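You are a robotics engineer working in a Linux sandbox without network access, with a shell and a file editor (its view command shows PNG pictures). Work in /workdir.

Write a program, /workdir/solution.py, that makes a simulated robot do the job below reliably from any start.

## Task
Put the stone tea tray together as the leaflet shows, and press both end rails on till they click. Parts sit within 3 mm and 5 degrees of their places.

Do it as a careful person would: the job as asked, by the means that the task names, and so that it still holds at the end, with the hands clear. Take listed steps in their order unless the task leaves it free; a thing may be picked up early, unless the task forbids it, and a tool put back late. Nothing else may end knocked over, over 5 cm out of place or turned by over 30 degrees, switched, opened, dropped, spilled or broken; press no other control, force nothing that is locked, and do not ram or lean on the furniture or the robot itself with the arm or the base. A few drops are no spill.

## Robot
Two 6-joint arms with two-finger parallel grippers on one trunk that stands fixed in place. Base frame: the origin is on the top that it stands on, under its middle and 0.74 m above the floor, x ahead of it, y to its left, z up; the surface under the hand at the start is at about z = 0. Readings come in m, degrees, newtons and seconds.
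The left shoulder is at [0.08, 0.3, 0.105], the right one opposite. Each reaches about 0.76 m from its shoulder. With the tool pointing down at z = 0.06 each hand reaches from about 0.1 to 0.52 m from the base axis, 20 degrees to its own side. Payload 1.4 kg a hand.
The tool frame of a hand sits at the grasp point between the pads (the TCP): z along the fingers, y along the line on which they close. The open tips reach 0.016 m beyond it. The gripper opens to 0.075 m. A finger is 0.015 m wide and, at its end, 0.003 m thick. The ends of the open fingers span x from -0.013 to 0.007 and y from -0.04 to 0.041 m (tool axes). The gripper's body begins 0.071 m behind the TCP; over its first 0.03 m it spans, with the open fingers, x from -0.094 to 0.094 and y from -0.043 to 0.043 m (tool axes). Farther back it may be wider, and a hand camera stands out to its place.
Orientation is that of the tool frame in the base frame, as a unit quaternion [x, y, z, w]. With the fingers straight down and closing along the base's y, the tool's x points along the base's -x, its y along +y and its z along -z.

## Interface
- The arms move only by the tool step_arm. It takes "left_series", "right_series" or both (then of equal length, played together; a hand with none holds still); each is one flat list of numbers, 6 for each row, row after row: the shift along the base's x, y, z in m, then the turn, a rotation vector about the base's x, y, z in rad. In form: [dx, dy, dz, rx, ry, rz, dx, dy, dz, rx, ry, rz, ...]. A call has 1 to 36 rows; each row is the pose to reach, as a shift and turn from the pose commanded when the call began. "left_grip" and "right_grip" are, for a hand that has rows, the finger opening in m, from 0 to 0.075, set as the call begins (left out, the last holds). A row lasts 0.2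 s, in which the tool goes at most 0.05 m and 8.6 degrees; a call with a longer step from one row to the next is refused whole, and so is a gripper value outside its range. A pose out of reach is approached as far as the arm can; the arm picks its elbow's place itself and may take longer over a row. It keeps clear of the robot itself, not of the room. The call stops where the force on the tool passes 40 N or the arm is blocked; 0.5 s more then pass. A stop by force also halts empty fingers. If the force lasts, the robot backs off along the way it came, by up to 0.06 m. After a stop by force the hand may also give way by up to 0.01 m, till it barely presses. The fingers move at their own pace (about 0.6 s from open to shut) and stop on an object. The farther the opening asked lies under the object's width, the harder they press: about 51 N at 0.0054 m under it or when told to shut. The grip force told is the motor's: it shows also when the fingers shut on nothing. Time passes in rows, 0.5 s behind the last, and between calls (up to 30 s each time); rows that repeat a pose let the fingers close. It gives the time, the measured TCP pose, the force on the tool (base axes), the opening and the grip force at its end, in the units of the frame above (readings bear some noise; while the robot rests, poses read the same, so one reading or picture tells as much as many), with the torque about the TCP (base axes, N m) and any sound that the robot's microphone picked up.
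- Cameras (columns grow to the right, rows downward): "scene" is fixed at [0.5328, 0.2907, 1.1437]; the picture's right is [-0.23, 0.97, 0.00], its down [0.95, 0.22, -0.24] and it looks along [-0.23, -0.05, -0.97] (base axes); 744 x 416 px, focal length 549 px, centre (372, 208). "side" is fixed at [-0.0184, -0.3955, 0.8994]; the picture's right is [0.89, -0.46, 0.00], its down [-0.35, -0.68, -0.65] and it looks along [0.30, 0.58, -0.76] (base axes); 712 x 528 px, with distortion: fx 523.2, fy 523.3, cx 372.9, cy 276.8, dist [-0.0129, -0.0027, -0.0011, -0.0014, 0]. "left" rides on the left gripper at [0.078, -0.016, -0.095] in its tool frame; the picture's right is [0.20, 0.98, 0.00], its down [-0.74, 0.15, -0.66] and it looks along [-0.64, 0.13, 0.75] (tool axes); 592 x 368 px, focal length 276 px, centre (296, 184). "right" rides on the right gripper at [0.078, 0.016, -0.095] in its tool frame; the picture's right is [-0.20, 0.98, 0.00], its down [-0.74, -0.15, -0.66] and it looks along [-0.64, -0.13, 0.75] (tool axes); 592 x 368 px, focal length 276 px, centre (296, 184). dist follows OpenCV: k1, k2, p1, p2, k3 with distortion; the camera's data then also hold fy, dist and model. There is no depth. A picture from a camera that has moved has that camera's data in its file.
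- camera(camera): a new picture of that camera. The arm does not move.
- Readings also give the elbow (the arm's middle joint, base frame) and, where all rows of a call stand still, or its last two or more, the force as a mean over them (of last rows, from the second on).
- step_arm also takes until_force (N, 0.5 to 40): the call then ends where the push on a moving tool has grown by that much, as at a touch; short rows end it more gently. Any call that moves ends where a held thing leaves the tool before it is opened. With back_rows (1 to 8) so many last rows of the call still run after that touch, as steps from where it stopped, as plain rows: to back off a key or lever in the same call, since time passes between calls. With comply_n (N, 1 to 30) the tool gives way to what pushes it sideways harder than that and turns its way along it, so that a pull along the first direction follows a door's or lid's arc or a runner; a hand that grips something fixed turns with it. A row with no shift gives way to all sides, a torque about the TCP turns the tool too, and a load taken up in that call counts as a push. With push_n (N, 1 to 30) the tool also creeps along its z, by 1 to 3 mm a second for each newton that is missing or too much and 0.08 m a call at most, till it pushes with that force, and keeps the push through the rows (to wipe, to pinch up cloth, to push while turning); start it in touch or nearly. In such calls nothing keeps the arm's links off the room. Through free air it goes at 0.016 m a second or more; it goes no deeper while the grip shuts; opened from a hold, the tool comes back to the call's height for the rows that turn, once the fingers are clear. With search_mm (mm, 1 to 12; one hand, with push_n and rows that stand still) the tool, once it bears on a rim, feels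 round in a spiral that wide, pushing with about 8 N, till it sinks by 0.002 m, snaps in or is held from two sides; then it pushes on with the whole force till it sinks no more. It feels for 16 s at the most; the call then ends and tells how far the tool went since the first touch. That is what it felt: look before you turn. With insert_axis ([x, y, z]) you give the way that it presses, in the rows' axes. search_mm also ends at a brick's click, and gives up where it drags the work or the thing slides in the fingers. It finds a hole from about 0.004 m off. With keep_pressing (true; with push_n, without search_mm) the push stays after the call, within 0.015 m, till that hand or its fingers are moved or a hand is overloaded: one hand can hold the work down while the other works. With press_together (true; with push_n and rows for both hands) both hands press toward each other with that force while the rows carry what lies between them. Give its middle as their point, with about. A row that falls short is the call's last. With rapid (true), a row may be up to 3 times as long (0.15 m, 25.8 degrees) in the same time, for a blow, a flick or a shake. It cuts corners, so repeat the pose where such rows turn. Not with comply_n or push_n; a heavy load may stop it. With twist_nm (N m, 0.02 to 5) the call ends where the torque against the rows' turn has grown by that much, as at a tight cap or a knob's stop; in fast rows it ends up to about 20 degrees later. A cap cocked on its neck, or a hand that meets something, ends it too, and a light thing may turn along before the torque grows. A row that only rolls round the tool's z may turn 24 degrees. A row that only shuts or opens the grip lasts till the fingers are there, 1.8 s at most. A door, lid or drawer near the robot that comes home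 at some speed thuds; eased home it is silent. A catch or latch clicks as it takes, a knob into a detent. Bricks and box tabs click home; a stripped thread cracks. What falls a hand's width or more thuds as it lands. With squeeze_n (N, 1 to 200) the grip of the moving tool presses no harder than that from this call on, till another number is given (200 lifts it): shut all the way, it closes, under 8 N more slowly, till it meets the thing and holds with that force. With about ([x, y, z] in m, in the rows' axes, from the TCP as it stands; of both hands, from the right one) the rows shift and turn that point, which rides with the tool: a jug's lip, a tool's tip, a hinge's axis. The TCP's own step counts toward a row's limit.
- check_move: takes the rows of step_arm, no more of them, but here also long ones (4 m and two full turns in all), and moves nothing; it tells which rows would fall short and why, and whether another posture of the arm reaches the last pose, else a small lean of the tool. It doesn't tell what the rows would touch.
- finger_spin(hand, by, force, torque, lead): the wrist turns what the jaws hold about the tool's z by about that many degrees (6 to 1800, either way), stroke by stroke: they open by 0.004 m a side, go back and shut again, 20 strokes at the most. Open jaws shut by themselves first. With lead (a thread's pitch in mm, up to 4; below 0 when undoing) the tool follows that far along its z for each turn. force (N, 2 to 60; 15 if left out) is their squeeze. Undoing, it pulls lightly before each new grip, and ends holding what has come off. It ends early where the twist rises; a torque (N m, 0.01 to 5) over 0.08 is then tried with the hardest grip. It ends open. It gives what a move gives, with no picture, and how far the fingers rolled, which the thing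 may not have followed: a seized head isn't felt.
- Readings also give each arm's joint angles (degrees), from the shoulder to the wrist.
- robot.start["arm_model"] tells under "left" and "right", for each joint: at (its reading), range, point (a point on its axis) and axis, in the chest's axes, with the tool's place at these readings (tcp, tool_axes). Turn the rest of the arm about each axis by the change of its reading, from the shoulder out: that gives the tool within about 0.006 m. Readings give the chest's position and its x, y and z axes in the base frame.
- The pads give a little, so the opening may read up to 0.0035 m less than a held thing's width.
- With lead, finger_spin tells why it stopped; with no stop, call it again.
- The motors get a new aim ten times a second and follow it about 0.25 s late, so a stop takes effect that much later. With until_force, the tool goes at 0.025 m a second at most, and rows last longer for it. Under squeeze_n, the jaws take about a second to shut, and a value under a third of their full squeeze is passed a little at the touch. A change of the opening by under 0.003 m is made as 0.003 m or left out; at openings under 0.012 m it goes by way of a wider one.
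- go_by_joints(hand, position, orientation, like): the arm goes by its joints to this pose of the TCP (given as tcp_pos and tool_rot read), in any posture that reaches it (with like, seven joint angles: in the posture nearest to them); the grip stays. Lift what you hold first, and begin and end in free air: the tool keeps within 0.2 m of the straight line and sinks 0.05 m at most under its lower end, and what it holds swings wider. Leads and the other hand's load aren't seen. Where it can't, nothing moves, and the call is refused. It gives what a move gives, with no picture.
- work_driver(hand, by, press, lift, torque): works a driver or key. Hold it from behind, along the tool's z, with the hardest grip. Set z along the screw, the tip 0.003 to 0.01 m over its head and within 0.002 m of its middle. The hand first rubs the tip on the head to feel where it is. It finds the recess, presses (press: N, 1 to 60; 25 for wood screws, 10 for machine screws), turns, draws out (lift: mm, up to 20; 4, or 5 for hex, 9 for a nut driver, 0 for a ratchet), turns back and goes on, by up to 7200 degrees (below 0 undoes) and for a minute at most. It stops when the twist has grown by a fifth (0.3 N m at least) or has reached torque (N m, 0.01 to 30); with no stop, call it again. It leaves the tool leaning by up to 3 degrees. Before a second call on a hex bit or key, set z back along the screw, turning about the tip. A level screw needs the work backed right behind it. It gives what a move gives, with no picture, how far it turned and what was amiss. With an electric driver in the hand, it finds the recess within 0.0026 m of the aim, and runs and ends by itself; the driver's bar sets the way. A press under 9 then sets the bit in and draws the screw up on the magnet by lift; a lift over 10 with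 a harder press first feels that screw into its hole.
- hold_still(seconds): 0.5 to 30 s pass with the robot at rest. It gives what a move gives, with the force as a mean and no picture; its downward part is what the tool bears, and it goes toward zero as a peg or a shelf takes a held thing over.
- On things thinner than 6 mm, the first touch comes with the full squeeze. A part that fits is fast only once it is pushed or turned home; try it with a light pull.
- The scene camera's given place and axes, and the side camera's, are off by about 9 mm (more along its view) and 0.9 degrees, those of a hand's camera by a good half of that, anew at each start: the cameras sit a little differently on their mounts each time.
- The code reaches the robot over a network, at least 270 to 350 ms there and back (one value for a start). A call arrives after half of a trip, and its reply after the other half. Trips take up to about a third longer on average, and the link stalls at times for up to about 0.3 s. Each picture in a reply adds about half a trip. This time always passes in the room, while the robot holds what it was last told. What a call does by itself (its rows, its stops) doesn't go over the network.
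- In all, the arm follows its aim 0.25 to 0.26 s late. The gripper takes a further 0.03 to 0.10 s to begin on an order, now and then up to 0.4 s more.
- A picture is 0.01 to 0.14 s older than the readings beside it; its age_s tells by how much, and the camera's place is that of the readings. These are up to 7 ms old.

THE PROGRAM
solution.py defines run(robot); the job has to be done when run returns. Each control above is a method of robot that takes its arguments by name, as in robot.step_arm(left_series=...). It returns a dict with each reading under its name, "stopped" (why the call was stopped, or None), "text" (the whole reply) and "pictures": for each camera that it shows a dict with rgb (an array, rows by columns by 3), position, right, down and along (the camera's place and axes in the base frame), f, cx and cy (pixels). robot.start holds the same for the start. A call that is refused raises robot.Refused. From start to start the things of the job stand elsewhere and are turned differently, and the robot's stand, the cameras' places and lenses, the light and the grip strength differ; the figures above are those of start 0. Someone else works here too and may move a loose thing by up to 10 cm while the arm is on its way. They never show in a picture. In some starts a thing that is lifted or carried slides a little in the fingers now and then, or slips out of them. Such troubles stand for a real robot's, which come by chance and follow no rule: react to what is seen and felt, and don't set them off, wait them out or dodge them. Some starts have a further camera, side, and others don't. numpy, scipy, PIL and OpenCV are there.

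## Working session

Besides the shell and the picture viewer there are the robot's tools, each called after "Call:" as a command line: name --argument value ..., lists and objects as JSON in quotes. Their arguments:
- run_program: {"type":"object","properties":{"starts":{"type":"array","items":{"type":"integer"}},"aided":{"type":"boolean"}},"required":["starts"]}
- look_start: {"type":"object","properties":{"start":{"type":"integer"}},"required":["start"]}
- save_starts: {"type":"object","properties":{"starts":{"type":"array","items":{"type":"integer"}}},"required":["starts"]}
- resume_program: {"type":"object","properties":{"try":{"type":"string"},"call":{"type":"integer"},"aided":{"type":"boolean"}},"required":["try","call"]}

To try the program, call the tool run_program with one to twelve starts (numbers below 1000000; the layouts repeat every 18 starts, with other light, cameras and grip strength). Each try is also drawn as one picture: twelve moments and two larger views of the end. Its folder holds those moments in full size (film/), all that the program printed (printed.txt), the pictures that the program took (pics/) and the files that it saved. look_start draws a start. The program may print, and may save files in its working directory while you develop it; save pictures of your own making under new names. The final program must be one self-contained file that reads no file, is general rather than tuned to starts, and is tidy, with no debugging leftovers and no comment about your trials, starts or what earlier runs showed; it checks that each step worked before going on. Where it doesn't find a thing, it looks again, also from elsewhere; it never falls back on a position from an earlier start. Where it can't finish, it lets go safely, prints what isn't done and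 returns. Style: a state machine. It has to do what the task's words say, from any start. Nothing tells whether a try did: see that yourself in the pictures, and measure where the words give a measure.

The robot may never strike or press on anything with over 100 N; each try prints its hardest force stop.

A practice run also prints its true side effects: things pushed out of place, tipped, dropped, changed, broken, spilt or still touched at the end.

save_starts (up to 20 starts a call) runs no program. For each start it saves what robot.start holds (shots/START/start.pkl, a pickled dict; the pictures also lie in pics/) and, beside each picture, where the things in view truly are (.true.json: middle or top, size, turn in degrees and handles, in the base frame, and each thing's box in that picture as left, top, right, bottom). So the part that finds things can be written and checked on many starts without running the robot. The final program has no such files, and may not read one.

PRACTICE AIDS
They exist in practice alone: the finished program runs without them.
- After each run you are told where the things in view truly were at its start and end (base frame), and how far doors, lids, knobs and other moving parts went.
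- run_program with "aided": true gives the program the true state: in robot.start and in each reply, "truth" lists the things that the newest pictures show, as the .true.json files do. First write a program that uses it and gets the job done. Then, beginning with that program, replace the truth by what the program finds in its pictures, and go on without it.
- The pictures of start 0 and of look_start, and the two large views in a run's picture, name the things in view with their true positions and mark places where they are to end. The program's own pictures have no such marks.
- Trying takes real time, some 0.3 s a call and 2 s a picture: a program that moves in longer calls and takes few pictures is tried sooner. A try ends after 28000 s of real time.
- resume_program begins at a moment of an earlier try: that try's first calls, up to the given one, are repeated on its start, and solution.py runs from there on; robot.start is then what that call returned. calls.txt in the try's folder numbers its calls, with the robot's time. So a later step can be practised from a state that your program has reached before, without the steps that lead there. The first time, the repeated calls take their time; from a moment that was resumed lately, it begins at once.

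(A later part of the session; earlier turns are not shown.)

```bash
cd /workdir && wc -l src/* && cat src/a_geom.py src/b_shapes.py
```

```text
   324 src/a_geom.py
   227 src/b_shapes.py
   180 src/c_vision.py
   204 src/d_survey.py
   185 src/e_arm.py
   293 src/f_plan.py
   250 src/g_senses.py
   603 src/h_job.py
  2266 total
"""Puts the stone tea tray together: drip pan, bearers, pale slats, dark slats, end rails.

Lengths are in metres and joint angles in degrees; poses are 4 x 4 matrices, and small
changes of a pose are 6-vectors (shift, rotation vector). A Kalman filter holds the poses
of all things and cameras together with the errors of the arms, and every picture feeds it
through a match of model edges. The job itself is the state machine `Assembly`.
"""
import itertools
from collections import namedtuple
from dataclasses import dataclass

import cv2
import numpy as np
from scipy.ndimage import gaussian_filter1d
from scipy.optimize import linprog
from scipy.spatial.transform import Rotation

MM = 1e-3
DEG = np.pi / 180
cv2.setNumThreads(1)


class Setback(Exception):
    """A step did not work; the message tells what was seen or felt."""


# ---------------------------------------------------------------- poses

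def pose(position=(0, 0, 0), rotation=np.eye(3)):
    T = np.eye(4)
    T[:3, :3], T[:3, 3] = rotation, position
    return T


def shift(x=0.0, y=0.0, z=0.0):
    return pose((x, y, z))


def turn(axis, degrees):
    """Rotation about the x, y or z axis."""
    i, j = {"x": (1, 2), "y": (2, 0), "z": (0, 1)}[axis]
    T = np.eye(4)
    T[i, i] = T[j, j] = np.cos(degrees * DEG)
    T[j, i] = np.sin(degrees * DEG)
    T[i, j] = -T[j, i]
    return T


def inverse(T):
    return pose(-T[:3, :3].T @ T[:3, 3], T[:3, :3].T)


def exp(step):
    return pose(step[:3], cv2.Rodrigues(np.array(step[3:], float))[0])


def log(T):
    return np.concatenate([T[:3, 3], Rotation.from_matrix(T[:3, :3]).as_rotvec()])


def apply(T, points):
    return np.asarray(points) @ T[:3, :3].T + T[:3, 3]


def adjoint(T):
    """Carries a small change of pose from the axes of T to the axes that T is given in."""
    x, y, z = T[:3, 3]
    A = np.zeros((6, 6))
    A[:3, :3] = A[3:, 3:] = T[:3, :3]
    A[:3, 3:] = np.array([[0, -z, y], [z, 0, -x], [-y, x, 0]]) @ T[:3, :3]
    return A


def heading(T):
    return np.arctan2(T[1, 0], T[0, 0]) / DEG


def level(T, height=0.0):
    """The level pose with the same place on the table and the same heading."""
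    return shift(*T[:2, 3], height) @ turn("z", heading(T))


def apart(A, B):
    """Distance between two poses as seen from above."""
    return np.linalg.norm((A - B)[:2, 3])


def spread(x=0.0, y=0.0, z=0.0, roll=0.0, pitch=0.0, yaw=0.0):
    """Standard deviations of a pose, from millimetres and degrees."""
    return np.array([x * MM, y * MM, z * MM, roll * DEG, pitch * DEG, yaw * DEG])


def covariance(sigma):
    """From standard deviations, or from a matrix whose columns are independent deviations."""
    return np.diag(np.square(sigma)) if np.ndim(sigma) == 1 else sigma @ sigma.T


# ---------------------------------------------------------------- arm kinematics

SIDE = {"left": 1, "right": -1}
DOWN = np.diag([-1.0, 1.0, -1.0, 1.0])
TCP_FROM_WRIST = np.array([0.044, 0, 0.1663])
UPPER_ARM, FOREARM, ELBOW_OFFSET, WRIST_LINK = 0.264, 0.245, 0.06, 0.074
JOINT_MIN = np.array([-148.0, -88, 2, -88, -88, -118])
JOINT_MAX = np.array([148.0, 118, 175, 88, 88, 118])
JOINT_AXES = (2, 1, 1, 1, 0, 2)
JOINT_STIFFNESS = np.array([80.0, 80, 80, 10, 10, 10])
FINGERTIP = 16 * MM


def arm_base(hand):
    return shift(0.06, 0.3 * SIDE[hand], 0.105)


def links(base, q):
    """The frames of the six joints and, last, that of the tool."""
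    steps = (turn("z", q[0]),
             shift(x=0.02) @ turn("y", q[1]),
             shift(z=UPPER_ARM) @ turn("y", q[2] - 90),
             shift(FOREARM, 0, ELBOW_OFFSET) @ turn("y", q[3] - 90),
             shift(z=-WRIST_LINK) @ turn("x", q[4]),
             turn("z", q[5]),
             DOWN @ pose(TCP_FROM_WRIST))
    return np.array(list(itertools.accumulate(steps, np.matmul, initial=base))[1:])


def solve_joints(base, T):
    """Joint angles for a tool pose, regardless of their limits; None if it is too far."""
    T = inverse(base) @ T
    wrist = T[:3, 3] - T[:3, :3] @ TCP_FROM_WRIST
    swing = np.arctan2(wrist[1], wrist[0])
    R = turn("z", -swing / DEG) @ T @ DOWN
    pitch = np.arctan2(R[0, 2], R[2, 2])
    out = np.hypot(wrist[0], wrist[1]) - 0.02 + WRIST_LINK * np.sin(pitch)
    up = wrist[2] + WRIST_LINK * np.cos(pitch)
    lower = np.hypot(FOREARM, ELBOW_OFFSET)
    cosine = (out ** 2 + up ** 2 - UPPER_ARM ** 2 - lower ** 2) / (2 * UPPER_ARM * lower)
    if abs(cosine) > 0.97:
        return None
    bend = np.arccos(cosine)
    shoulder = np.arctan2(out, up) - np.arctan2(lower * np.sin(bend), UPPER_ARM + lower * cosine)
    elbow = bend + np.arctan2(ELBOW_OFFSET, FOREARM)
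    return np.array([swing, shoulder, elbow, pitch + np.pi - shoulder - elbow,
                     -np.arcsin(np.clip(R[1, 2], -1, 1)), np.arctan2(R[1, 0], R[1, 1])]) / DEG


def joint_room(q):
    """Degrees left to the nearest joint limit."""
    return -np.inf if q is None else min((q - JOINT_MIN).min(), (JOINT_MAX - q).min())


def gravity_torques(frames):
    joints, axes = frames[:6, :3, 3], frames[range(6), :3, JOINT_AXES]
    centres = np.vstack([joints[0], (joints[1:4] + joints[2:5]) / 2, joints[4],
                         apply(frames[6], (-0.035, 0, -0.09))])
    weights = 9.81 * np.triu(np.tile([0, 1.5, 1.0, 0.45, 0.4, 0.7], (6, 1)))
    levers = weights @ centres - weights.sum(1)[:, None] * joints
    return levers[:, 0] * axes[:, 1] - levers[:, 1] * axes[:, 0]


def bracing(frames):
    """By how much the commands must lead the joints for each newton that the fingertips press down with."""
    joints, axes = frames[:6, :3, 3], frames[range(6), :3, JOINT_AXES]
    return -np.cross(axes, apply(frames[6], (0, 0, FINGERTIP)) - joints)[:, 2] / JOINT_STIFFNESS / DEG


def camera_mount(hand):
    along = np.array([-0.6429, 0.1331 * SIDE[hand], 0.7543])
    along /= np.linalg.norm(along)
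    right = np.array([along[1], -along[0], 0]) / np.hypot(along[0], along[1])
    return pose((0.078, -0.016 * SIDE[hand], -0.0945), np.column_stack([right, np.cross(along, right), along]))


# ---------------------------------------------------------------- the filter

class Filter:
    """Joint covariance of all that is estimated; each member keeps its own mean."""

    def __init__(self):
        self.cov = np.zeros((0, 0))
        self.members = []

    def enrol(self, member, sigma):
        size = len(self.cov)
        self.cov = np.pad(self.cov, (0, len(sigma)))
        self.members.append(member)
        member.slot = slice(size, size + len(sigma))
        self.blur(member.slot, sigma)

    def blur(self, slot, sigma):
        self.cov[slot, slot] += covariance(sigma)

    def fade(self, slot, keep):
        self.cov[slot] *= np.reshape(keep, (-1, 1))
        self.cov[:, slot] *= keep

    def select(self, slot):
        return np.eye(len(self.cov))[slot]

    def replace(self, slot, J):
        """Makes a member a linear function of all that was estimated so far."""
        change = np.eye(len(self.cov))
        change[slot] = J
        self.cov = change @ self.cov @ change.T

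    def surprise(self, J, residual):
        return residual @ np.linalg.solve(J @ self.cov @ J.T + np.eye(len(J)), residual)

    def update(self, J, residual):
        """Takes in measurements whose noise has unit variance."""
        cross = self.cov @ J.T
        gain = np.linalg.solve(J @ cross + np.eye(len(J)), cross.T).T
        self.cov -= gain @ cross.T
        self.cov = (self.cov + self.cov.T) / 2
        step = gain @ residual
        for member in self.members:
            member.correct(step[member.slot])


class Frame:
    """An uncertain pose, given in the base frame or in a parent that carries it."""

    def __init__(self, estimate, local, sigma, parent=None):
        self.filter, self.local, self.parent = estimate, local, parent
        estimate.enrol(self, sigma)

    @property
    def world(self):
        return self.local if self.parent is None else self.parent.world @ self.local

    def jacobian(self):
        J = np.zeros((6, len(self.filter.cov))) if self.parent is None else self.parent.jacobian()
        J[:, self.slot] += adjoint(self.world)
        return J

    def against(self, other):
        """Jacobian of this pose as seen from another frame, in its own axes."""
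        return adjoint(inverse(self.world)) @ (self.jacobian() - (0 if other is None else other.jacobian()))

    def correct(self, step):
        self.local = self.local @ exp(step)

    def loosen(self, sigma):
        self.filter.blur(self.slot, sigma)

    def reset(self, local, sigma, parent=None):
        self.local, self.parent = local, parent
        self.filter.fade(self.slot, 0.0)
        self.loosen(sigma)

    def move(self, offset):
        """Takes another frame on the same body for this one."""
        self.filter.replace(self.slot, adjoint(inverse(offset)) @ self.filter.select(self.slot))
        self.local = self.local @ offset

    def pin(self, local, sigma):
        """Takes in the knowledge that the pose is this one, as far as the deviations are finite."""
        self.filter.update(self.filter.select(self.slot) / sigma[:, None], log(inverse(self.local) @ local) / sigma)

    def attach(self, parent):
        """Hands the frame over to another parent without moving it."""
        self.filter.replace(self.slot, self.against(parent))
        self.local = self.world if parent is None else inverse(parent.world) @ self.world
        self.parent = parent


class Tool:
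    """Where the tool truly is for given joint readings.

    Each joint has a fixed offset, a sag under gravity, a backlash, and a rest that changes
    whenever it moves.
    """
    REST = np.array([0.07, 0.04, 0.04, 0.06, 0.06, 0.06])
    DRIFT = np.array([0.01, 0.015, 0.015, 0.025, 0.025, 0.025])

    def __init__(self, estimate, hand, q):
        self.filter, self.q, self.slack = estimate, q, np.zeros(6)
        lean = exp([0, 0, 0, 0.25 * DEG * SIDE[hand], -0.75 * DEG, 0])
        self.base = Frame(estimate, arm_base(hand) @ lean, spread(6, 5, 3, 0.3, 0.3, 0))
        self.errors = np.array([np.zeros(6), [0, 0.035, 0.02, 0.3, 0.5, 0],
                                [-0.14, -0.04, -0.02, -0.02, -0.02, -0.02], np.zeros(6)])
        estimate.enrol(self, np.concatenate([[1, 0.7, 1.2, 3, 3, 3], [0, 0.03, 0.06, 0.3, 0.4, 0.1],
                                             [0.04, 0.02, 0.02, 0.02, 0.02, 0.02], self.REST]))
        self.correct(np.zeros(24))

    def correct(self, step):
        self.errors = self.errors + step.reshape(4, 6)
        self.frames = links(self.base.local, self.q + self.deviation(self.q))
        self.world = self.frames[6]

    def factors(self, q):
        return np.array([np.ones(6), gravity_torques(links(self.base.local, q)), self.slack, np.ones(6)])

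    def deviation(self, q):
        return (self.errors * self.factors(q)).sum(0)

    def twists(self):
        """Motion of the tool for one degree of each joint."""
        axes = self.frames[range(6), :3, JOINT_AXES]
        return np.hstack([np.cross(self.frames[:6, :3, 3], axes), axes]).T * DEG

    def jacobian(self):
        J = self.base.jacobian()
        J[:, self.slot] = np.tile(self.twists(), 4) * self.factors(self.q).ravel()
        return J

    def moved_to(self, q, slack=None):
        """Takes new joint readings; `slack` tells on which side the backlash now lies."""
        travel = q - self.q
        keep = np.exp(-np.abs(travel) / 0.6)
        rest = slice(self.slot.stop - 6, self.slot.stop)
        self.filter.fade(rest, keep)
        self.filter.blur(rest, self.REST * np.sqrt(1 - keep ** 2))
        self.filter.blur(slice(self.slot.start, self.slot.start + 6), self.DRIFT * np.sqrt(np.abs(travel).max() / 30))
        self.errors[3] *= keep
        self.q, self.slack = q, np.clip(self.slack + travel / 0.14, -1, 1) if slack is None else slack
        self.correct(np.zeros(24))

    def at(self, q):
        return links(self.base.local, q + self.deviation(q))[6]

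    def readings_for(self, T):
        q = solve_joints(self.base.local, T)
        return None if q is None else q - self.deviation(q - self.errors[0])


# ---------------------------------------------------------------- shapes

Edge = namedtuple("Edge", "start end inward on_top contrast")
UP = np.array([0.0, 0, 1])
RED, BLUE, YELLOW = np.array([1.0, 0, 0]), np.array([0.0, 0, 1]), np.array([0.0, 1, -1])
SIGNS = (1, -1)


class Shape:
    """Solid boxes and sampled edges of a thing, given in millimetres.

    The origin is the middle of the underside and x runs lengthwise. Each edge points inward
    to its own face; `contrast` tells whether that face has more (1) or less (-1) of the
    shape's colour than the table behind it, and a top face is lighter than the side below it.
    `vague` is how far the rounding of an edge may seem to shift it, and `pegs` are pale spots.
    """

    def __init__(self, boxes, edges, colour, vague=0.1, pegs=()):
        self.boxes = np.sort(np.array(boxes, float), axis=1) * MM
        self.low, self.high = self.boxes[:, 0].min(0), self.boxes[:, 1].max(0)
        self.corners = np.array(list(itertools.product(*zip(self.low, self.high))))
        self.colour, self.vague, self.pegs = colour, vague * MM, np.reshape(pegs, (-1, 3)) * MM
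        rows = []
        for number, edge in enumerate(edges):
            start, run = np.array(edge.start, float), np.subtract(edge.end, edge.start)
            length = np.linalg.norm(run)
            count = int(np.clip(length / 2.5, 1, 4 + length / 9))
            rows += [[*(start + run * (k + 1) / (count + 1)) * MM, *run / length, *edge.inward,
                      edge.on_top, edge.contrast, number] for k in range(count)]
        rows = np.array(rows).reshape(-1, 12)
        self.points, self.directions, self.inward = rows[:, :3], rows[:, 3:6], rows[:, 6:9]
        self.on_top, self.contrast, self.edge = rows[:, 9] > 0, rows[:, 10], rows[:, 11].astype(int)


def outline(x0, x1, y, z, contrast, on_top=True, hollow=False, corner=0):
    """The edges of a level rectangle: of a top face, of a hole in one, or of a foot."""
    sense = -1 if hollow else 1
    sides = [((x0 + corner, s * y, z), (x1 - corner, s * y, z), (0, -s * sense, 0)) for s in SIGNS]
    ends = [((x, corner - y, z), (x, y - corner, z), (s * sense, 0, 0)) for x, s in ((x0, 1), (x1, -1))]
    return [Edge(a, b, inward if on_top else UP, on_top, contrast) for a, b, inward in sides + ends]


def bar_shape(length, width, height, bevel, colour, contrast, pegs=()):
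    x, y = length / 2, width / 2
    edges = outline(-x, x, y - bevel, height, contrast) + outline(-x, x, y, 1, 0, on_top=False)
    return Shape([[(-x, -y, 0), (x, y, height)]], edges, colour, 0.15 + bevel / 3, pegs)


TOOTH_ENDS = [-95.5] + [notch + s * 7 for notch in range(-75, 76, 25) for s in (-1, 1)] + [95.5]
TEETH = list(zip(TOOTH_ENDS[::2], TOOTH_ENDS[1::2]))
NOTCHES = list(zip(TOOTH_ENDS[1::2], TOOTH_ENDS[2::2]))


def bearer_shape():
    boxes, edges = [[(-95.5, -6, 0), (95.5, 6, 11)]], outline(-95.5, 95.5, 6, 2.2, 0, on_top=False)
    for x0, x1 in TEETH:
        boxes.append([(x0, -6, 11), (x1, 6, 17.8)])
        edges += outline(x0, x1, 6, 17.8, 1)
    for x0, x1 in NOTCHES:
        edges += outline(x0, x1, 6, 11, 1)
    return Shape(boxes, edges, YELLOW)


def comb_shape():
    """A bearer on its side."""
    boxes = [[(-95.5, -1.5, 0), (95.5, 9.5, 12)]] + [[(x0, -9.5, 0), (x1, -1.5, 12)] for x0, x1 in TEETH]
    corners = [(x, y) for x0, x1 in TEETH for x, y in ((x0, -1.5), (x0, -9), (x1, -9), (x1, -1.5))]
    corners = np.array([(x, y, 12) for x, y in corners + [(95.5, 9.5), (-95.5, 9.5), corners[0]]])
    edges = [Edge(a, b, np.cross(UP, np.sign(b - a)), True, 1) for a, b in zip(corners, corners[1:])]
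    return Shape(boxes, edges + [Edge((-95.5, 9.5, 1), (95.5, 9.5, 1), UP, False, 0)], YELLOW, 0.2)


def pan_shape():
    boxes = [[(-118, -85, 0), (118, 85, 1.5)], [(-24.1, -3.3, 1.5), (24.1, 3.3, 18.9)]]
    boxes += [[(117 * s, -75, 0), (118.3 * s, 75, 18.7)] for s in SIGNS]
    boxes += [[(-108, 84 * s, 0), (108, 85 * s, 18.7)] for s in SIGNS]
    rim = [edge._replace(on_top=False) for edge in outline(-118.3, 118.3, 85, 18.7, 1, corner=14)]
    fin = outline(-24.1, 24.1, 3.3, 18.9, -1, corner=1) + outline(-24.5, 24.5, 3.8, 1.5, -1, on_top=False, corner=1)
    return Shape(boxes, rim + fin, BLUE, 0.3)


def tray_shape():
    boxes = [[(-135, -102, 0), (135, 102, 8)]]
    edges = outline(-135, 135, 102, 54, -1) + outline(-135, 135, 102, 2.3, -1, on_top=False)
    for s in SIGNS:
        boxes += [[(121 * s, -102, 0), (135 * s, 102, 54)], [(-135, 88 * s, 0), (135, 102 * s, 30)],
                  [(-135, 96 * s, 0), (135, 102 * s, 54)]]
        edges.append(Edge((121 * s, -88, 54), (121 * s, 88, 54), (s, 0, 0), True, 0))
        for x0, x1 in ((-121, -76.5), (-63.5, 63.5), (76.5, 121)):
            boxes.append([(x0, 88 * s, 0), (x1, 102 * s, 54)])
            edges.append(Edge((x0, 88 * s, 54), (x1, 88 * s, 54), (0, s, 0), True, 0))
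        for t in SIGNS:
            edges.append(Edge((135 * t, 102 * s, 2), (135 * t, 102 * s, 54), (-t, -s, 0), False, 0))
            edges.append(Edge((63.5 * t, 96 * s, 54), (76.5 * t, 96 * s, 54), (0, s, 0), True, 1))
            edges += [Edge((x * t, 88 * s, 54), (x * t, 96 * s, 54), (side * t, 0, 0), True, 1)
                      for x, side in ((63.5, -1), (76.5, 1))]
            for out in (turn("z", angle)[:3, 0] for angle in range(0, 360, 60)):
                rim = np.array([120 * t, 95 * s, 54]) + 3.4 * out
                edges.append(Edge(rim - np.cross(UP, out), rim + np.cross(UP, out), out, True, 1))
    return Shape(boxes, edges, RED)


FINGER_OUTER = np.array([(6.0, 3.1, 13.0), (6.2, 7.5, -12.0), (6.2, 23.0, -49.1), (3.0, 26.4, -56.6)])
FINGER_INNER = np.array([(-7.3, 0, 11.8), (-17.6, 0.05, 0.7), (-35.3, 1.3, -19.2)])
FINGER_SOLIDS = (np.vstack([FINGER_OUTER[:2], FINGER_INNER[:2], (6, 0, 16), (6, 3, 16), (-7, 0, 16), (6, 0, -12)]),
                 np.vstack([FINGER_OUTER[1:], FINGER_INNER[1:], (6, 0, -12), (7, 0, -62), (7, 26, -62),
                            (-70, 1.5, -60)]))
PALM = np.array(list(itertools.product((-60, 7.5), (-66, 66), (-60, -85))))


def finger_shape(gap):
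    edges = []
    for s in SIGNS:
        outer, inner = ((line + (0, gap / 2 / MM, 0)) * (1, s, 1) for line in (FINGER_OUTER, FINGER_INNER))
        edges += [Edge(a, b, (0, -s, 0), False, -1) for a, b in zip(outer, outer[1:])]
        if gap > 0.05:
            edges += [Edge(a, b, (0, s, 0), False, -1) for a, b in zip(inner, inner[1:])]
    return Shape([[(0, 0, 0), (0, 0, 0)]], edges, RED, 0)


@dataclass
class Grip:
    """How a part is taken: how far from its middle, how far above its underside, and its width there.
    The spare offsets do for carrying it, but not for putting it in."""
    offsets: tuple
    depth: float
    width: float
    spare: tuple = ()


@dataclass
class Stroke:
    """A stage of putting a part in. In so many rows it comes to `goal`: the heights of its leading
    and its trailing end above the seat, and its shift towards the leading end. Meanwhile it feels
    for its opening in waves along it, across it and about the leading end, given as (width, rows)."""
    rows: int
    goal: tuple
    along: tuple = (0, 1)
    across: tuple = (0, 1)
    about: tuple = (0, 1)


@dataclass
class Fit:
    """How a part goes in: the tray guides it from `entry` above its seat, and it comes to rest
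    at `rest` with `play` to each side."""
    entry: float
    rest: float
    play: float
    strokes: tuple


@dataclass(eq=False)
class Kind:
    """A sort of thing, the height at which it lies about, and its seats in the tray. A part that
    has fallen over is a kind of its own, with the pose of the `upright` part in its frame."""
    name: str
    shape: Shape
    rest: float = 0
    grip: Grip = None
    fit: Fit = None
    seats: list = ()
    upright: np.ndarray = None


def notches(*numbers):
    return [shift(0, (number - 4) * 25 * MM, 41 * MM) for number in numbers]


def crosswise(x, z):
    return [shift(s * x * MM, 0, z * MM) @ turn("z", 90) for s in SIGNS]


PAN_FIT = Fit(46 * MM, 0, 3 * MM, (Stroke(0, (48, 48, 0)), Stroke(7, (37, 37, 0), (1.5, 7), (1.5, 5))))
BEARER_FIT = Fit(24 * MM, 0, 0.5 * MM, (Stroke(0, (26, 30, -2.5)),
                                        Stroke(18, (17, 28, -2.5), across=(3, 7)),
                                        Stroke(3, (17, 26, 2)),
                                        Stroke(18, (13, 16, 1.5), about=(1.1, 7))))
SLAT_FIT = Fit(13 * MM, 0, 1 * MM, (Stroke(0, (15, 19, -4)),
                                    Stroke(3, (8, 18, -4)),
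                                    Stroke(3, (8, 17, 3)),
                                    Stroke(4, (8, 9, 3)),
                                    Stroke(16, (0, 2, 0), across=(2, 7), about=(0.5, 11))))
RAIL_FIT = Fit(11 * MM, 1.5 * MM, 0.4 * MM, (Stroke(0, (11.5, 18, -1.3)),
                                             Stroke(64, (5, 18, -1.3), (4.2, 7), (3, 30)),
                                             Stroke(3, (4, 13, -0.5)),
                                             Stroke(32, (2, 3, 0), (0.9, 5), about=(1.2, 8))))
BEARER_GRIP = Grip((37.5 * MM,), 4 * MM, 12 * MM, (-37.5 * MM, 62.5 * MM, -62.5 * MM))
SLAT_GRIP = Grip((0,), 3.5 * MM, 13 * MM, (45 * MM, -45 * MM, 95 * MM, -95 * MM))
RAIL_GRIP = Grip((45 * MM, 70 * MM, -45 * MM, -70 * MM), 4 * MM, 30 * MM)
HAND = Kind("hand", Shape([[(-34, -22, -12), (11, 22, 20)], [(-55, -31, -35), (11, 31, -12)],
                           [(-75, -41, -60), (12, 41, -35)], [(-99, -50, -200), (20, 50, -60)],
                           [(20, -41, -133), (111, 41, -80)]], [], RED))
TRAY = Kind("stone tray", tray_shape())
LEAFLET = Kind("leaflet", Shape([[(0, -210, 0), (120, 210, 330)]], [], BLUE))
WALL = Kind("tray wall", Shape([[(-88, -7, 0), (88, 7, 54)]], [], RED), 0, Grip((0, 40 * MM, -40 * MM), 40 * MM, 14 * MM))
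WALLS = [shift(y=s * 95 * MM) for s in SIGNS] + crosswise(128, 0)
BLOCK = Kind("rail block", bar_shape(110, 40, 14, 0, YELLOW, 1))
PAN = Kind("drip pan", pan_shape(), 0, Grip((0,), 6 * MM, 8 * MM), PAN_FIT, [shift(z=8.3 * MM)])
BEARER = Kind("bearer", bearer_shape(), 0, BEARER_GRIP, BEARER_FIT, crosswise(70, 30))
PALE_SLAT = Kind("pale slat", bar_shape(240, 13, 13, 0, YELLOW, 1), 0, SLAT_GRIP, SLAT_FIT, notches(1, 3, 4, 5, 7))
DARK_SLAT = Kind("dark slat", bar_shape(240, 13, 13, 0.15, RED, -1), 0, SLAT_GRIP, SLAT_FIT, notches(2, 6))
RAIL = Kind("end rail", bar_shape(204, 30, 12, 0.35, RED, -1), 13 * MM, RAIL_GRIP, RAIL_FIT, crosswise(120, 54))
LEAFLET_STEPS = (PAN, BEARER, PALE_SLAT, DARK_SLAT, RAIL)


def fallen(kind, shape, roll):
    """The postures of a part that has rolled on to its side or its back."""
    width, height = (shape.high - shape.low)[1:]
    upright = shift(z=height / 2) @ turn("x", roll) @ shift(z=-(width if roll == 90 else height) / 2)
    grip = Grip(kind.grip.offsets + kind.grip.spare, max(3 * MM, height - 12 * MM), width)
    lying = Kind(kind.name, shape, 0, grip, kind.fit, upright=upright)
    return [(lying, turn("z", end)) for end in range(0, 360, 2 * roll)]


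def tipped(side):
    """A rail that leans on its pegs and one long edge."""
    return shift(0, side * 11 * MM) @ turn("x", -side * 42) @ shift(0, -side * 15 * MM)


POSTURES = {kind: [(kind, shift(z=kind.rest / 2))] for kind in LEAFLET_STEPS}
POSTURES[BEARER] += fallen(BEARER, comb_shape(), 90) + fallen(BEARER, bar_shape(191, 12, 19, 0, YELLOW, 1), 180)
POSTURES[RAIL] += [(RAIL, tipped(side)) for side in SIGNS]
POSTURES[RAIL] += fallen(RAIL, bar_shape(204, 12, 30, 0.35, RED, -1, [(95 * s, 13, 15) for s in SIGNS]), 90)
POSTURES[RAIL] += fallen(RAIL, bar_shape(204, 30, 12, 0.35, RED, -1, [(95 * s, 0, 20) for s in SIGNS]), 180)
```

```bash
cd /workdir && cat src/c_vision.py src/d_survey.py
```

```text
# ---------------------------------------------------------------- matching edges in a picture

Match = namedtuple("Match", "rows residual quality ends count pose")
EDGE_LEVEL = 8.0


def picture_pose(picture):
    axes = np.column_stack([picture[name] for name in ("right", "down", "along")])
    return pose(picture["position"], Rotation.from_matrix(axes).as_matrix())


class View:
    """One picture, the frame of the camera that took it, and masks of what the robot hides in it
    and of the edges that are already explained."""

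    def __init__(self, picture, camera):
        self.camera, self.focal = camera, picture["f"]
        self.centre = np.array([picture["cx"], picture["cy"]]) - 0.5
        self.image = cv2.GaussianBlur(picture["rgb"].astype(np.float32), (0, 0), 0.6)
        self.hidden, self.explained = np.zeros((2, *self.image.shape[:2]), np.uint8)

    def project(self, points):
        return self.focal * points[..., :2] / np.maximum(points[..., 2:], 1e-3) + self.centre

    @staticmethod
    def unmarked(mask, pixels):
        index = np.clip(pixels, 0, np.array(mask.shape[::-1]) - 1).round().astype(int)
        return mask[index[..., 1], index[..., 0]] == 0

    def shows(self, pixels, border=3):
        inside = ((pixels > border) & (pixels < np.array(self.hidden.shape[::-1]) - 1 - border)).all(-1)
        return inside & self.unmarked(self.hidden, pixels)

    def hide(self, points, margin):
        """Masks the convex outline of points that are given in the camera's frame."""
        hull = cv2.convexHull(self.project(points).clip(-5000, 5000).round().astype(np.int32))
        cv2.fillConvexPoly(self.hidden, hull, 1)
        cv2.polylines(self.hidden, [hull], True, 1, 2 * margin + 1)

    def explain(self, T, shape, blockers):
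        """Marks the edges of a known thing, so that they aren't taken for those of another."""
        T = inverse(self.camera.world) @ T
        chosen = Matcher(self, shape, T, 0, blockers).visible(T)
        ends = [self.project(apply(T, shape.points + s * 4.5 * MM * shape.directions)[chosen]) for s in SIGNS]
        cv2.polylines(self.explained, list(np.stack(ends, 1).round().astype(np.int32)), False, 1, 2)

    def sample(self, pixels):
        return cv2.remap(self.image, pixels.astype(np.float32), None, cv2.INTER_LINEAR,
                         borderMode=cv2.BORDER_REPLICATE)


def blocked(eye, points, boxes, grow):
    """Which lines of sight from the eye to the points pass through one of the boxes."""
    rays = (points - eye)[:, None]
    rays = np.where(np.abs(rays) < 1e-9, 1e-9, rays)
    a, b = (boxes[:, 0] - grow - eye) / rays, (boxes[:, 1] + grow - eye) / rays
    enter, leave = np.minimum(a, b).max(-1), np.maximum(a, b).min(-1)
    return ((enter < leave) & (enter < 1) & (leave > 0)).any(1)


class Matcher:
    """Finds the pose of a shape in the camera's frame, near a predicted pose of known covariance.
    The blockers are things that may hide it, each as its pose in the base frame and its kind."""

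    def __init__(self, view, shape, predicted, cov, blockers=(), on_table=True):
        self.view, self.shape, self.predicted, self.on_table = view, shape, predicted, on_table
        self.cov = cov + np.diag(spread(0.05, 0.05, 0.05, 0.01, 0.01, 0.01) ** 2)
        self.stiffness = np.linalg.inv(self.cov)
        self.clear = np.ones(len(shape.points), bool)
        for T, kind in blockers:
            camera = inverse(T) @ view.camera.world
            self.clear &= ~blocked(camera[:3, 3], apply(camera @ predicted, shape.points), kind.shape.boxes, 0.8 * MM)

    def visible(self, T):
        points = apply(T, self.shape.points)
        shown = self.clear & (points[:, 2] > 0.03) & self.view.shows(self.view.project(points))
        shown[shown] = ~blocked(inverse(T)[:3, 3], self.shape.points[shown], self.shape.boxes, -0.15 * MM)
        return np.flatnonzero(shown)

    def geometry(self, T, chosen):
        """Pixels of the samples, their edges' normals, and how a change of pose moves them across."""
        own = self.shape.points[chosen]
        points = apply(T, own)
        pixels = self.view.project(points)
        tangents = self.view.project(apply(T, own + 1e-4 * self.shape.directions[chosen])) - pixels
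        normals = tangents[:, ::-1] * (-1, 1) / (np.linalg.norm(tangents, axis=1, keepdims=True) + 1e-12)
        depth = points[:, 2:]
        pull = np.hstack([normals, -(normals * points[:, :2]).sum(1, keepdims=True) / depth])
        pull = self.view.focal / depth * pull @ T[:3, :3]
        return pixels, normals, np.hstack([pull, np.cross(own, pull)])

    def strengths(self, T, chosen, pixels, normals, J, reach):
        """Edge strength across each sample, in steps of half a pixel."""
        shape = self.shape
        offsets = np.arange(-reach - 1, reach + 1.01, 0.5)
        grid = pixels[:, None] + offsets[:, None] * normals[:, None]
        tangents = (normals[:, ::-1] * (1, -1))[:, None]
        colours = sum(self.view.sample(grid + k * tangents) for k in (-1.5, 0, 1.5)) / 3
        change = colours[:, 3:-1] - colours[:, 1:-3]
        strength = np.linalg.norm(change, axis=-1) / (colours[:, 2:-2].mean(-1) / 150 + 0.04) ** 0.6
        inward, contrast = shape.inward[chosen], shape.contrast[chosen]
        crease = shape.on_top[chosen] & (((inverse(T)[:3, 3] - shape.points[chosen]) * inward).sum(1) < 0)
        expected = np.where(crease, 1, contrast if self.on_table else np.maximum(contrast, 0))
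        expected = expected * np.sign((J[:, :3] * inward).sum(1))
        signed = np.where(crease[:, None], change.sum(-1), change @ shape.colour) * expected[:, None]
        strength *= np.where(signed < 0, 0.15, 1) * self.view.unmarked(self.view.explained, grid[:, 2:-2])
        return offsets[2:-2], strength, self.view.shows(grid[:, 2:-2], 1)

    def search(self, T, scale, random):
        """Coarse-to-fine random search among the poses that the covariance allows."""
        chosen = self.visible(T)
        if len(chosen) < 8:
            return T
        chosen = chosen[::1 + len(chosen) // 250]
        pixels, normals, J = self.geometry(T, chosen)
        root = np.linalg.cholesky(self.cov) * scale
        reach = int(np.clip(3 * np.percentile(np.linalg.norm(J @ root, axis=1), 95), 4, 60))
        offsets, strength, shown = self.strengths(T, chosen, pixels, normals, J, reach)
        score = shown * strength ** 2 / (strength ** 2 + 4 * EDGE_LEVEL ** 2)
        score = np.pad(score - 0.7 * gaussian_filter1d(score, 16, axis=1), ((0, 0), (1, 1)))
        score *= (6 / np.bincount(self.shape.edge[chosen])[self.shape.edge[chosen]].clip(3, 20))[:, None] ** 0.5
        so_far = log(inverse(self.predicted) @ T)
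        steps = np.vstack([np.zeros(6), random.normal(size=(2500, 6)) @ root.T * 1.2])
        blur = reach / 10
        for _ in range(6):
            blurred = gaussian_filter1d(score, max(1, 2 * blur), axis=1) * max(1, blur) ** 0.7
            index = ((steps @ J.T + reach) * 2 + 1.5).astype(int).clip(0, len(offsets) + 1)
            total = blurred[np.arange(len(J)), index].sum(1)
            total -= 0.4 * (((steps + so_far) @ self.stiffness) * (steps + so_far)).sum(1)
            best = steps[np.argsort(-total)[:25]]
            near = np.linalg.cholesky(np.linalg.inv(2 * self.stiffness + 5 * J.T @ J / len(J) / max(blur, 0.5) ** 2))
            steps = np.vstack([best, np.repeat(best, 32, 0) + random.normal(size=(800, 6)) @ near.T])
            blur *= 0.6
        return T @ exp(best[0])

    def refine(self, T):
        """Pulls each sample to its nearest edge; gives what the picture alone says of the pose."""
        for tolerance in (2.5, 1.7, 1.2, 1.0, 0.8):
            chosen = self.visible(T)
            if len(chosen) < 8:
                return None
            pixels, normals, J = self.geometry(T, chosen)
            offsets, strength, shown = self.strengths(T, chosen, pixels, normals, J, 6)
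            before, middle, after = strength[:, :-2], strength[:, 1:-1], strength[:, 2:]
            sure = (middle > before) & (middle >= after) & shown[:, :-2] & shown[:, 2:]
            sure = sure * middle ** 2 / (middle ** 2 + EDGE_LEVEL ** 2)
            peak = np.arange(len(J)), (sure / (1 + (offsets[1:-1] / tolerance / 1.5) ** 2)).argmax(1)
            bulge = np.minimum((before - 2 * middle + after)[peak], -1e-6)
            found = offsets[1:-1][peak[1]] + 0.25 * np.clip((before - after)[peak] / bulge, -1, 1)
            edge = self.shape.edge[chosen]
            vague = self.shape.vague * self.view.focal / apply(T, self.shape.points[chosen])[:, 2]
            so_far, step = log(inverse(self.predicted) @ T), np.zeros(6)
            for _ in range(3):
                miss = found - J @ step
                support = sure[peak] / (1 + miss ** 2 / (tolerance ** 2 + 2 * vague ** 2)) ** 2
                weight = support / (0.3 + (0.035 + vague ** 2) * np.bincount(edge, support)[edge])
                information, pull = (J.T * weight) @ J, (J.T * weight) @ found
                step = np.linalg.solve(information + self.stiffness, pull - self.stiffness @ so_far)
            T = T @ exp(step)
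        values, vectors = np.linalg.eigh(information)
        values = np.sqrt(values.clip(1e-3))
        rows = values[:, None] * vectors.T
        agrees = sure[peak] * (np.abs(miss) < np.hypot(1.25, 2 * vague))
        across = np.abs(self.shape.directions[chosen, 1]) > 0.9
        ends = agrees[across].mean() if across.sum() > 2 else None
        self.detail = (chosen, pixels, normals, found, miss, agrees, J)
        return Match(rows, vectors.T @ pull / values + rows @ so_far, agrees.mean(), ends, len(chosen), T)

    def run(self):
        T, random = self.predicted, np.random.default_rng(0)
        chosen = self.visible(T)
        if len(chosen) < 8:
            return None
        J = self.geometry(T, chosen)[2]
        doubt = np.sqrt(((J @ self.cov) * J).sum(1).max())
        for scale in (1, 0.6, 0.3)[:np.searchsorted((1.2, 3, 10), doubt)]:
            T = self.search(T, scale, random)
        return self.refine(T)


# ---------------------------------------------------------------- finding things on the table

Plate = namedtuple("Plate", "image seen")
PLATE_ORIGIN, PLATE_STEP, PLATE_SIZE = np.array([-0.06, -0.95]), 2.5 * MM, (350, 760)


class Sighting:
    """A thing as a fixed camera saw it; its place follows what is learnt about that camera."""

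    def __init__(self, kind, T, score=1.0, camera=None, to_camera=np.eye(4)):
        self.kind, self.score, self.camera = kind, score, camera
        self.seen, self.height = to_camera @ T, T[2, 3]

    @property
    def pose(self):
        if self.camera is None:
            return self.seen
        T, eye = self.camera.world @ self.seen, self.camera.world[:3, 3]
        return pose(eye + (T[:3, 3] - eye) * (self.height - eye[2]) / (T[2, 3] - eye[2])) @ turn("z", heading(T))


def plate_points():
    return PLATE_ORIGIN + PLATE_STEP * np.stack(np.meshgrid(*map(np.arange, PLATE_SIZE), indexing="ij"), -1)


def flatten(view, height):
    """The level plane at a height, as a view shows it where the robot leaves it free."""
    points = apply(inverse(view.camera.world), np.dstack([plate_points(), np.full(PLATE_SIZE, height)]))
    pixels = view.project(points)
    seen = view.shows(pixels, 1) & (points[..., 2] > 0.05)
    return Plate(view.sample(pixels) * seen[..., None], seen)


def strip(x0, x1, y, count):
    return np.column_stack([np.linspace(x0, x1, count), np.full(count, y)]) * MM


def ring(x, y, count):
    """Points round a rectangle, leaving out its corners."""
    along, across = (strip(20 - a, a - 20, b, count) for a, b in ((x, y), (y, x)))
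    return np.vstack([along, -along, across[:, ::-1], -across[:, ::-1]])


class Overview:
    """Colour cues in a view of the table, and templates that find the things in them."""

    def __init__(self, view):
        self.low, self.high = flatten(view, 0.012), flatten(view, 0.05)
        self.source, self.eye = (view.camera, inverse(view.camera.world)), view.camera.world[:3, 3]
        bare, self.table_colour = self.bare_table()
        self.cues = {**self.colour_cues(self.low), "stone": self.colour_cues(self.high)["stone"]}
        _, labels, stats, _ = cv2.connectedComponentsWithStats(cv2.morphologyEx(bare, cv2.MORPH_OPEN, np.ones((7, 7))))
        large = np.flatnonzero(stats[1:, cv2.CC_STAT_AREA] > 0.15 * stats[1:, cv2.CC_STAT_AREA].max(initial=0)) + 1
        if not len(large):
            raise Setback("the table is not in sight")
        self.top = np.zeros(PLATE_SIZE, np.uint8)
        cv2.fillConvexPoly(self.top, cv2.convexHull(cv2.findNonZero(np.isin(labels, large).astype(np.uint8))), 1)
        self.open = cv2.erode(self.top, np.ones((3, 3))).astype(np.float32)
        for foot, size in (((0, 0, 0.02), 0.04), ((0.06, 0.3, 0), 0.1), ((0.06, -0.3, 0), 0.1)):
            self.claim(pose(foot), np.array([-0.04, -size, 0]), np.array([0.04, size, 0]), 0)

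    def bare_table(self):
        """Where the table is bare, and its colour everywhere, as light and soft shadows shade it."""
        x, y = plate_points().transpose(2, 0, 1)
        logs = np.log(self.low.image + 1)
        tints = cv2.blur(np.diff(logs, axis=-1), (3, 3))
        ahead = self.low.seen & (x > 0.05) & (x < 0.5) & (np.abs(y) < 0.45)
        if ahead.sum() < 500:
            raise Setback("the table is not in sight")
        samples = tints[ahead][::7]
        crowd = [(np.abs(samples - tint).max(1) < 0.06).sum() for tint in samples[::20]]
        bare = self.low.seen & (np.abs(tints - samples[::20][np.argmax(crowd)]).max(-1) < 0.09)
        colour = np.median(logs[bare & ahead], axis=0)
        bare &= logs[..., 0] > colour[0] - 1
        for _ in range(3):
            for radius, trust in ((51, 1e-3), (21, 0.05)):
                near = [cv2.blur(cv2.blur(field.astype(np.float32), (radius, radius)), (radius, radius))
                        for field in (logs * bare[..., None], bare)]
                colour = (near[0] + trust * colour) / (near[1][..., None] + trust)
            bare = self.low.seen & (np.abs(tints - np.diff(colour, axis=-1)).max(-1) < 0.06)
            bare &= np.abs(logs - colour)[..., 0] < 0.25
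        return bare.astype(np.uint8), np.exp(colour)

    def colour_cues(self, plate):
        red, green, blue = ((plate.image + 1) / self.table_colour).transpose(2, 0, 1)
        hue = np.log(green / red)
        grey = ((hue - 0.12) / 0.12).clip(0, 1)
        pale = np.minimum(green - 1, 2.5 * (green - blue)).clip(-0.05, 0.6)
        too_light = np.maximum(pale - 0.12, green - 1.4).clip(0)
        cues = {"table": ((0.17 - hue) / 0.07).clip(0, 1) * ((red - 0.3) / 0.15).clip(0, 1),
                "pale": pale,
                "dark": (0.5 * (0.85 - red).clip(0) + hue.clip(-0.1, 0.25) - 3 * too_light).clip(-0.02),
                "stone": grey * ((0.85 - red) / 0.15).clip(0, 1),
                "white": grey * ((np.minimum(green, blue) - 0.9) / 0.4).clip(0, 1) * ((blue / green - 0.85) / 0.1).clip(0, 1)}
        return {name: np.where(plate.seen, cue, np.nan).astype(np.float32) for name, cue in cues.items()}

    @staticmethod
    def cells(places, points):
        """Plate coordinates of template points, for rows of x, y and heading."""
        cos, sin = np.cos(places[:, 2:] * DEG), np.sin(places[:, 2:] * DEG)
        x = places[:, :1] + cos * points[:, 0] - sin * points[:, 1] - PLATE_ORIGIN[0]
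        y = places[:, 1:2] + sin * points[:, 0] + cos * points[:, 1] - PLATE_ORIGIN[1]
        return (y / PLATE_STEP).astype(np.float32), (x / PLATE_STEP).astype(np.float32)

    def read(self, cue, places, points):
        image = self.cues[cue] if isinstance(cue, str) else cue
        return cv2.remap(image, *self.cells(places, points), cv2.INTER_LINEAR,
                         borderMode=cv2.BORDER_CONSTANT, borderValue=np.nan)

    def share(self, cue, places, points, unseen=0.4):
        return np.nan_to_num(self.read(cue, places, points), nan=unseen).mean(1)

    def bar_score(self, places, cue, length, width):
        """How well a bar stands out from both its flanks along its length, and not beyond."""
        beyond = length / 2 + np.array([8, 15, 22])
        stations = np.concatenate([np.linspace(5 - length / 2, length / 2 - 5, 16), beyond, -beyond])
        one, other, *flanks, free = (
            self.read(image, places, np.column_stack([stations, np.full(len(stations), y)]) * MM)
            for image, y in ((cue, 5 - width / 2), (cue, width / 2 - 5), (cue, -width / 2 - 8), (cue, width / 2 + 8), (self.open, 0)))
        ridge = (np.minimum(one, other) - np.fmax(*flanks).clip(0)) / (np.maximum(one, other) + 0.06)
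        ridge = np.nan_to_num(1.3 * ridge.clip(-0.15) * free, nan=0.25)
        return 0.8 * ridge[:, :16].mean(1) + 0.2 * ridge[:, [0, 15]].mean(1) - 0.6 * ridge[:, 16:].clip(0).mean(1)

    def score(self, kind, places):
        if kind is TRAY:
            return (self.share("stone", places, ring(128, 95, 8)) + 0.3 * self.share("stone", places, ring(132, 99, 8))
                    - 0.3 * self.share("stone", places, ring(141, 108, 8)) - 0.7 * self.share("stone", places, ring(165, 132, 8)))
        if kind is PAN:
            floor = self.share("white", places, np.vstack([ring(95, 62, 6), ring(55, 30, 3)]))
            return (floor - self.share("table", places, ring(112, 79, 8)) - 0.7 * self.share("white", places, ring(126, 93, 8))
                    - 0.4 * self.share("white", places, strip(-18, 18, 0, 5)) + 0.3 * self.share("table", places, ring(126, 93, 8)))
        length, width = (kind.shape.high - kind.shape.low)[:2] / MM
        score = self.bar_score(places, "pale" if kind.shape.colour is YELLOW else "dark", length, width)
        return np.maximum(score, self.bar_score(places, "dark", length, 14) - 0.15) if kind is RAIL else score

    def leaflet_score(self, places):
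        """The leaflet's white foot, with no white before it or beyond its ends."""
        foot = self.share("white", places, np.vstack([strip(-200, 200, y, 14)[:, ::-1] for y in (4, 9)]))
        before = self.share("white", places, np.vstack([strip(-200, 200, y, 14)[:, ::-1] for y in (-6, -14)]))
        beside = self.share("white", places, np.vstack([strip(220, 250, 6, 3)[:, ::-1] * (1, s) for s in SIGNS]))
        facing = np.cos((places[:, 2] - np.arctan2(places[:, 1], places[:, 0] + 0.5) / DEG) * DEG) > 0.7
        return (foot - before - 0.3 * beside) * facing

    def best_places(self, score, seeds, spacing, angles, count):
        """Local maxima of a template's score, from starting points on a grid."""
        centres = plate_points()[::spacing, ::spacing][seeds[::spacing, ::spacing]]
        if not len(centres):
            return []
        rough = np.array([score(np.column_stack([centres, np.full(len(centres), a)])) for a in angles])
        places, values = np.column_stack([centres, angles[rough.argmax(0)]]), rough.max(0)
        random, found = np.random.default_rng(0), []
        while len(found) < count and values.max() > 0.1:
            place = start = places[values.argmax()]
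            for scale in (2, 1, 0.5, 0.3):
                steps = random.normal(size=(300, 3)) * (5 * MM, 2 * MM, 1) * scale
                steps[:, :2] = steps[:, :2] @ turn("z", place[2])[:2, :2].T
                tries = np.vstack([place, place + steps])
                place = tries[score(tries).argmax()]
            found.append((score(place[None])[0], place))
            offsets = (places[:, :2] - start[:2]) @ turn("z", place[2])[:2, :2]
            values[(np.abs(offsets) < (0.06, 0.012)).all(1)] = 0
        return sorted(found, key=lambda entry: -entry[0])

    def claim(self, T, low, high, margin):
        """Takes the patch that a thing covers out of the search for others."""
        corners = apply(T, list(itertools.product(*zip(low - margin, high + margin))))
        corners = self.eye + (corners - self.eye) * ((0.012 - self.eye[2]) / (corners[:, 2] - self.eye[2]))[:, None]
        cells = ((corners[:, :2] - PLATE_ORIGIN) / PLATE_STEP).round().astype(np.int32)
        cv2.fillConvexPoly(self.open, cv2.convexHull(np.ascontiguousarray(cells[:, ::-1])), 0)

    def sighting(self, kind, value, place):
        """Moves a find from the plane that it was made in to the height of the thing's top."""
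        plane, top = (0.05, 0.054) if kind is TRAY else (0.012, kind.rest + kind.shape.high[2] - 3 * MM)
        centre = self.eye[:2] + (place[:2] - self.eye[:2]) * (top - self.eye[2]) / (plane - self.eye[2])
        return Sighting(kind, shift(*centre, kind.rest) @ turn("z", place[2]), value, *self.source)

    def find_leaflet(self):
        seeds = (self.cues["white"] > 0.5) & (cv2.dilate(self.top, np.ones((9, 9))) > 0) & (plate_points()[..., 0] > 0.3)
        for value, place in self.best_places(self.leaflet_score, seeds, 3, np.arange(-60.0, 61, 3), 3)[:1]:
            if value > 0.45:
                T = shift(*place[:2]) @ turn("z", place[2])
                self.claim(T, np.array([0, -0.21, 0]), np.array([0.3, 0.21, 0.02]), 0.01)
                return Sighting(LEAFLET, T, value, *self.source)
        return None

    def find(self, kinds, limit, counts):
        """The best places for things of these kinds, none of them on the patch of another."""
        finds = []
        for kind in kinds:
            seeds, spacing, step = self.open > 0, 4, 6.0
            if kind not in (TRAY, PAN):
                cue = np.nan_to_num(self.cues["pale" if kind.shape.colour is YELLOW else "dark"])
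                seeds, spacing, step = seeds & (cv2.GaussianBlur(cue, (0, 0), 1) > 0.05), 2, 3.0
            finds += [(value, place, kind) for value, place in self.best_places(
                lambda places: self.score(kind, places), seeds, spacing, np.arange(0, 180, step), 2 * counts[kind] + 2)]
        sightings = []
        for value, place, kind in sorted(finds, key=lambda entry: -entry[0]):
            free = self.share(self.open, place[None], strip(-50, 50, 0, 9), 0)[0]
            if value > limit and free > 0.6 and sum(s.kind is kind for s in sightings) < counts[kind]:
                sightings.append(self.sighting(kind, value, place))
                self.claim(sightings[-1].pose, kind.shape.low, kind.shape.high, 3 * MM)
        return sightings
```

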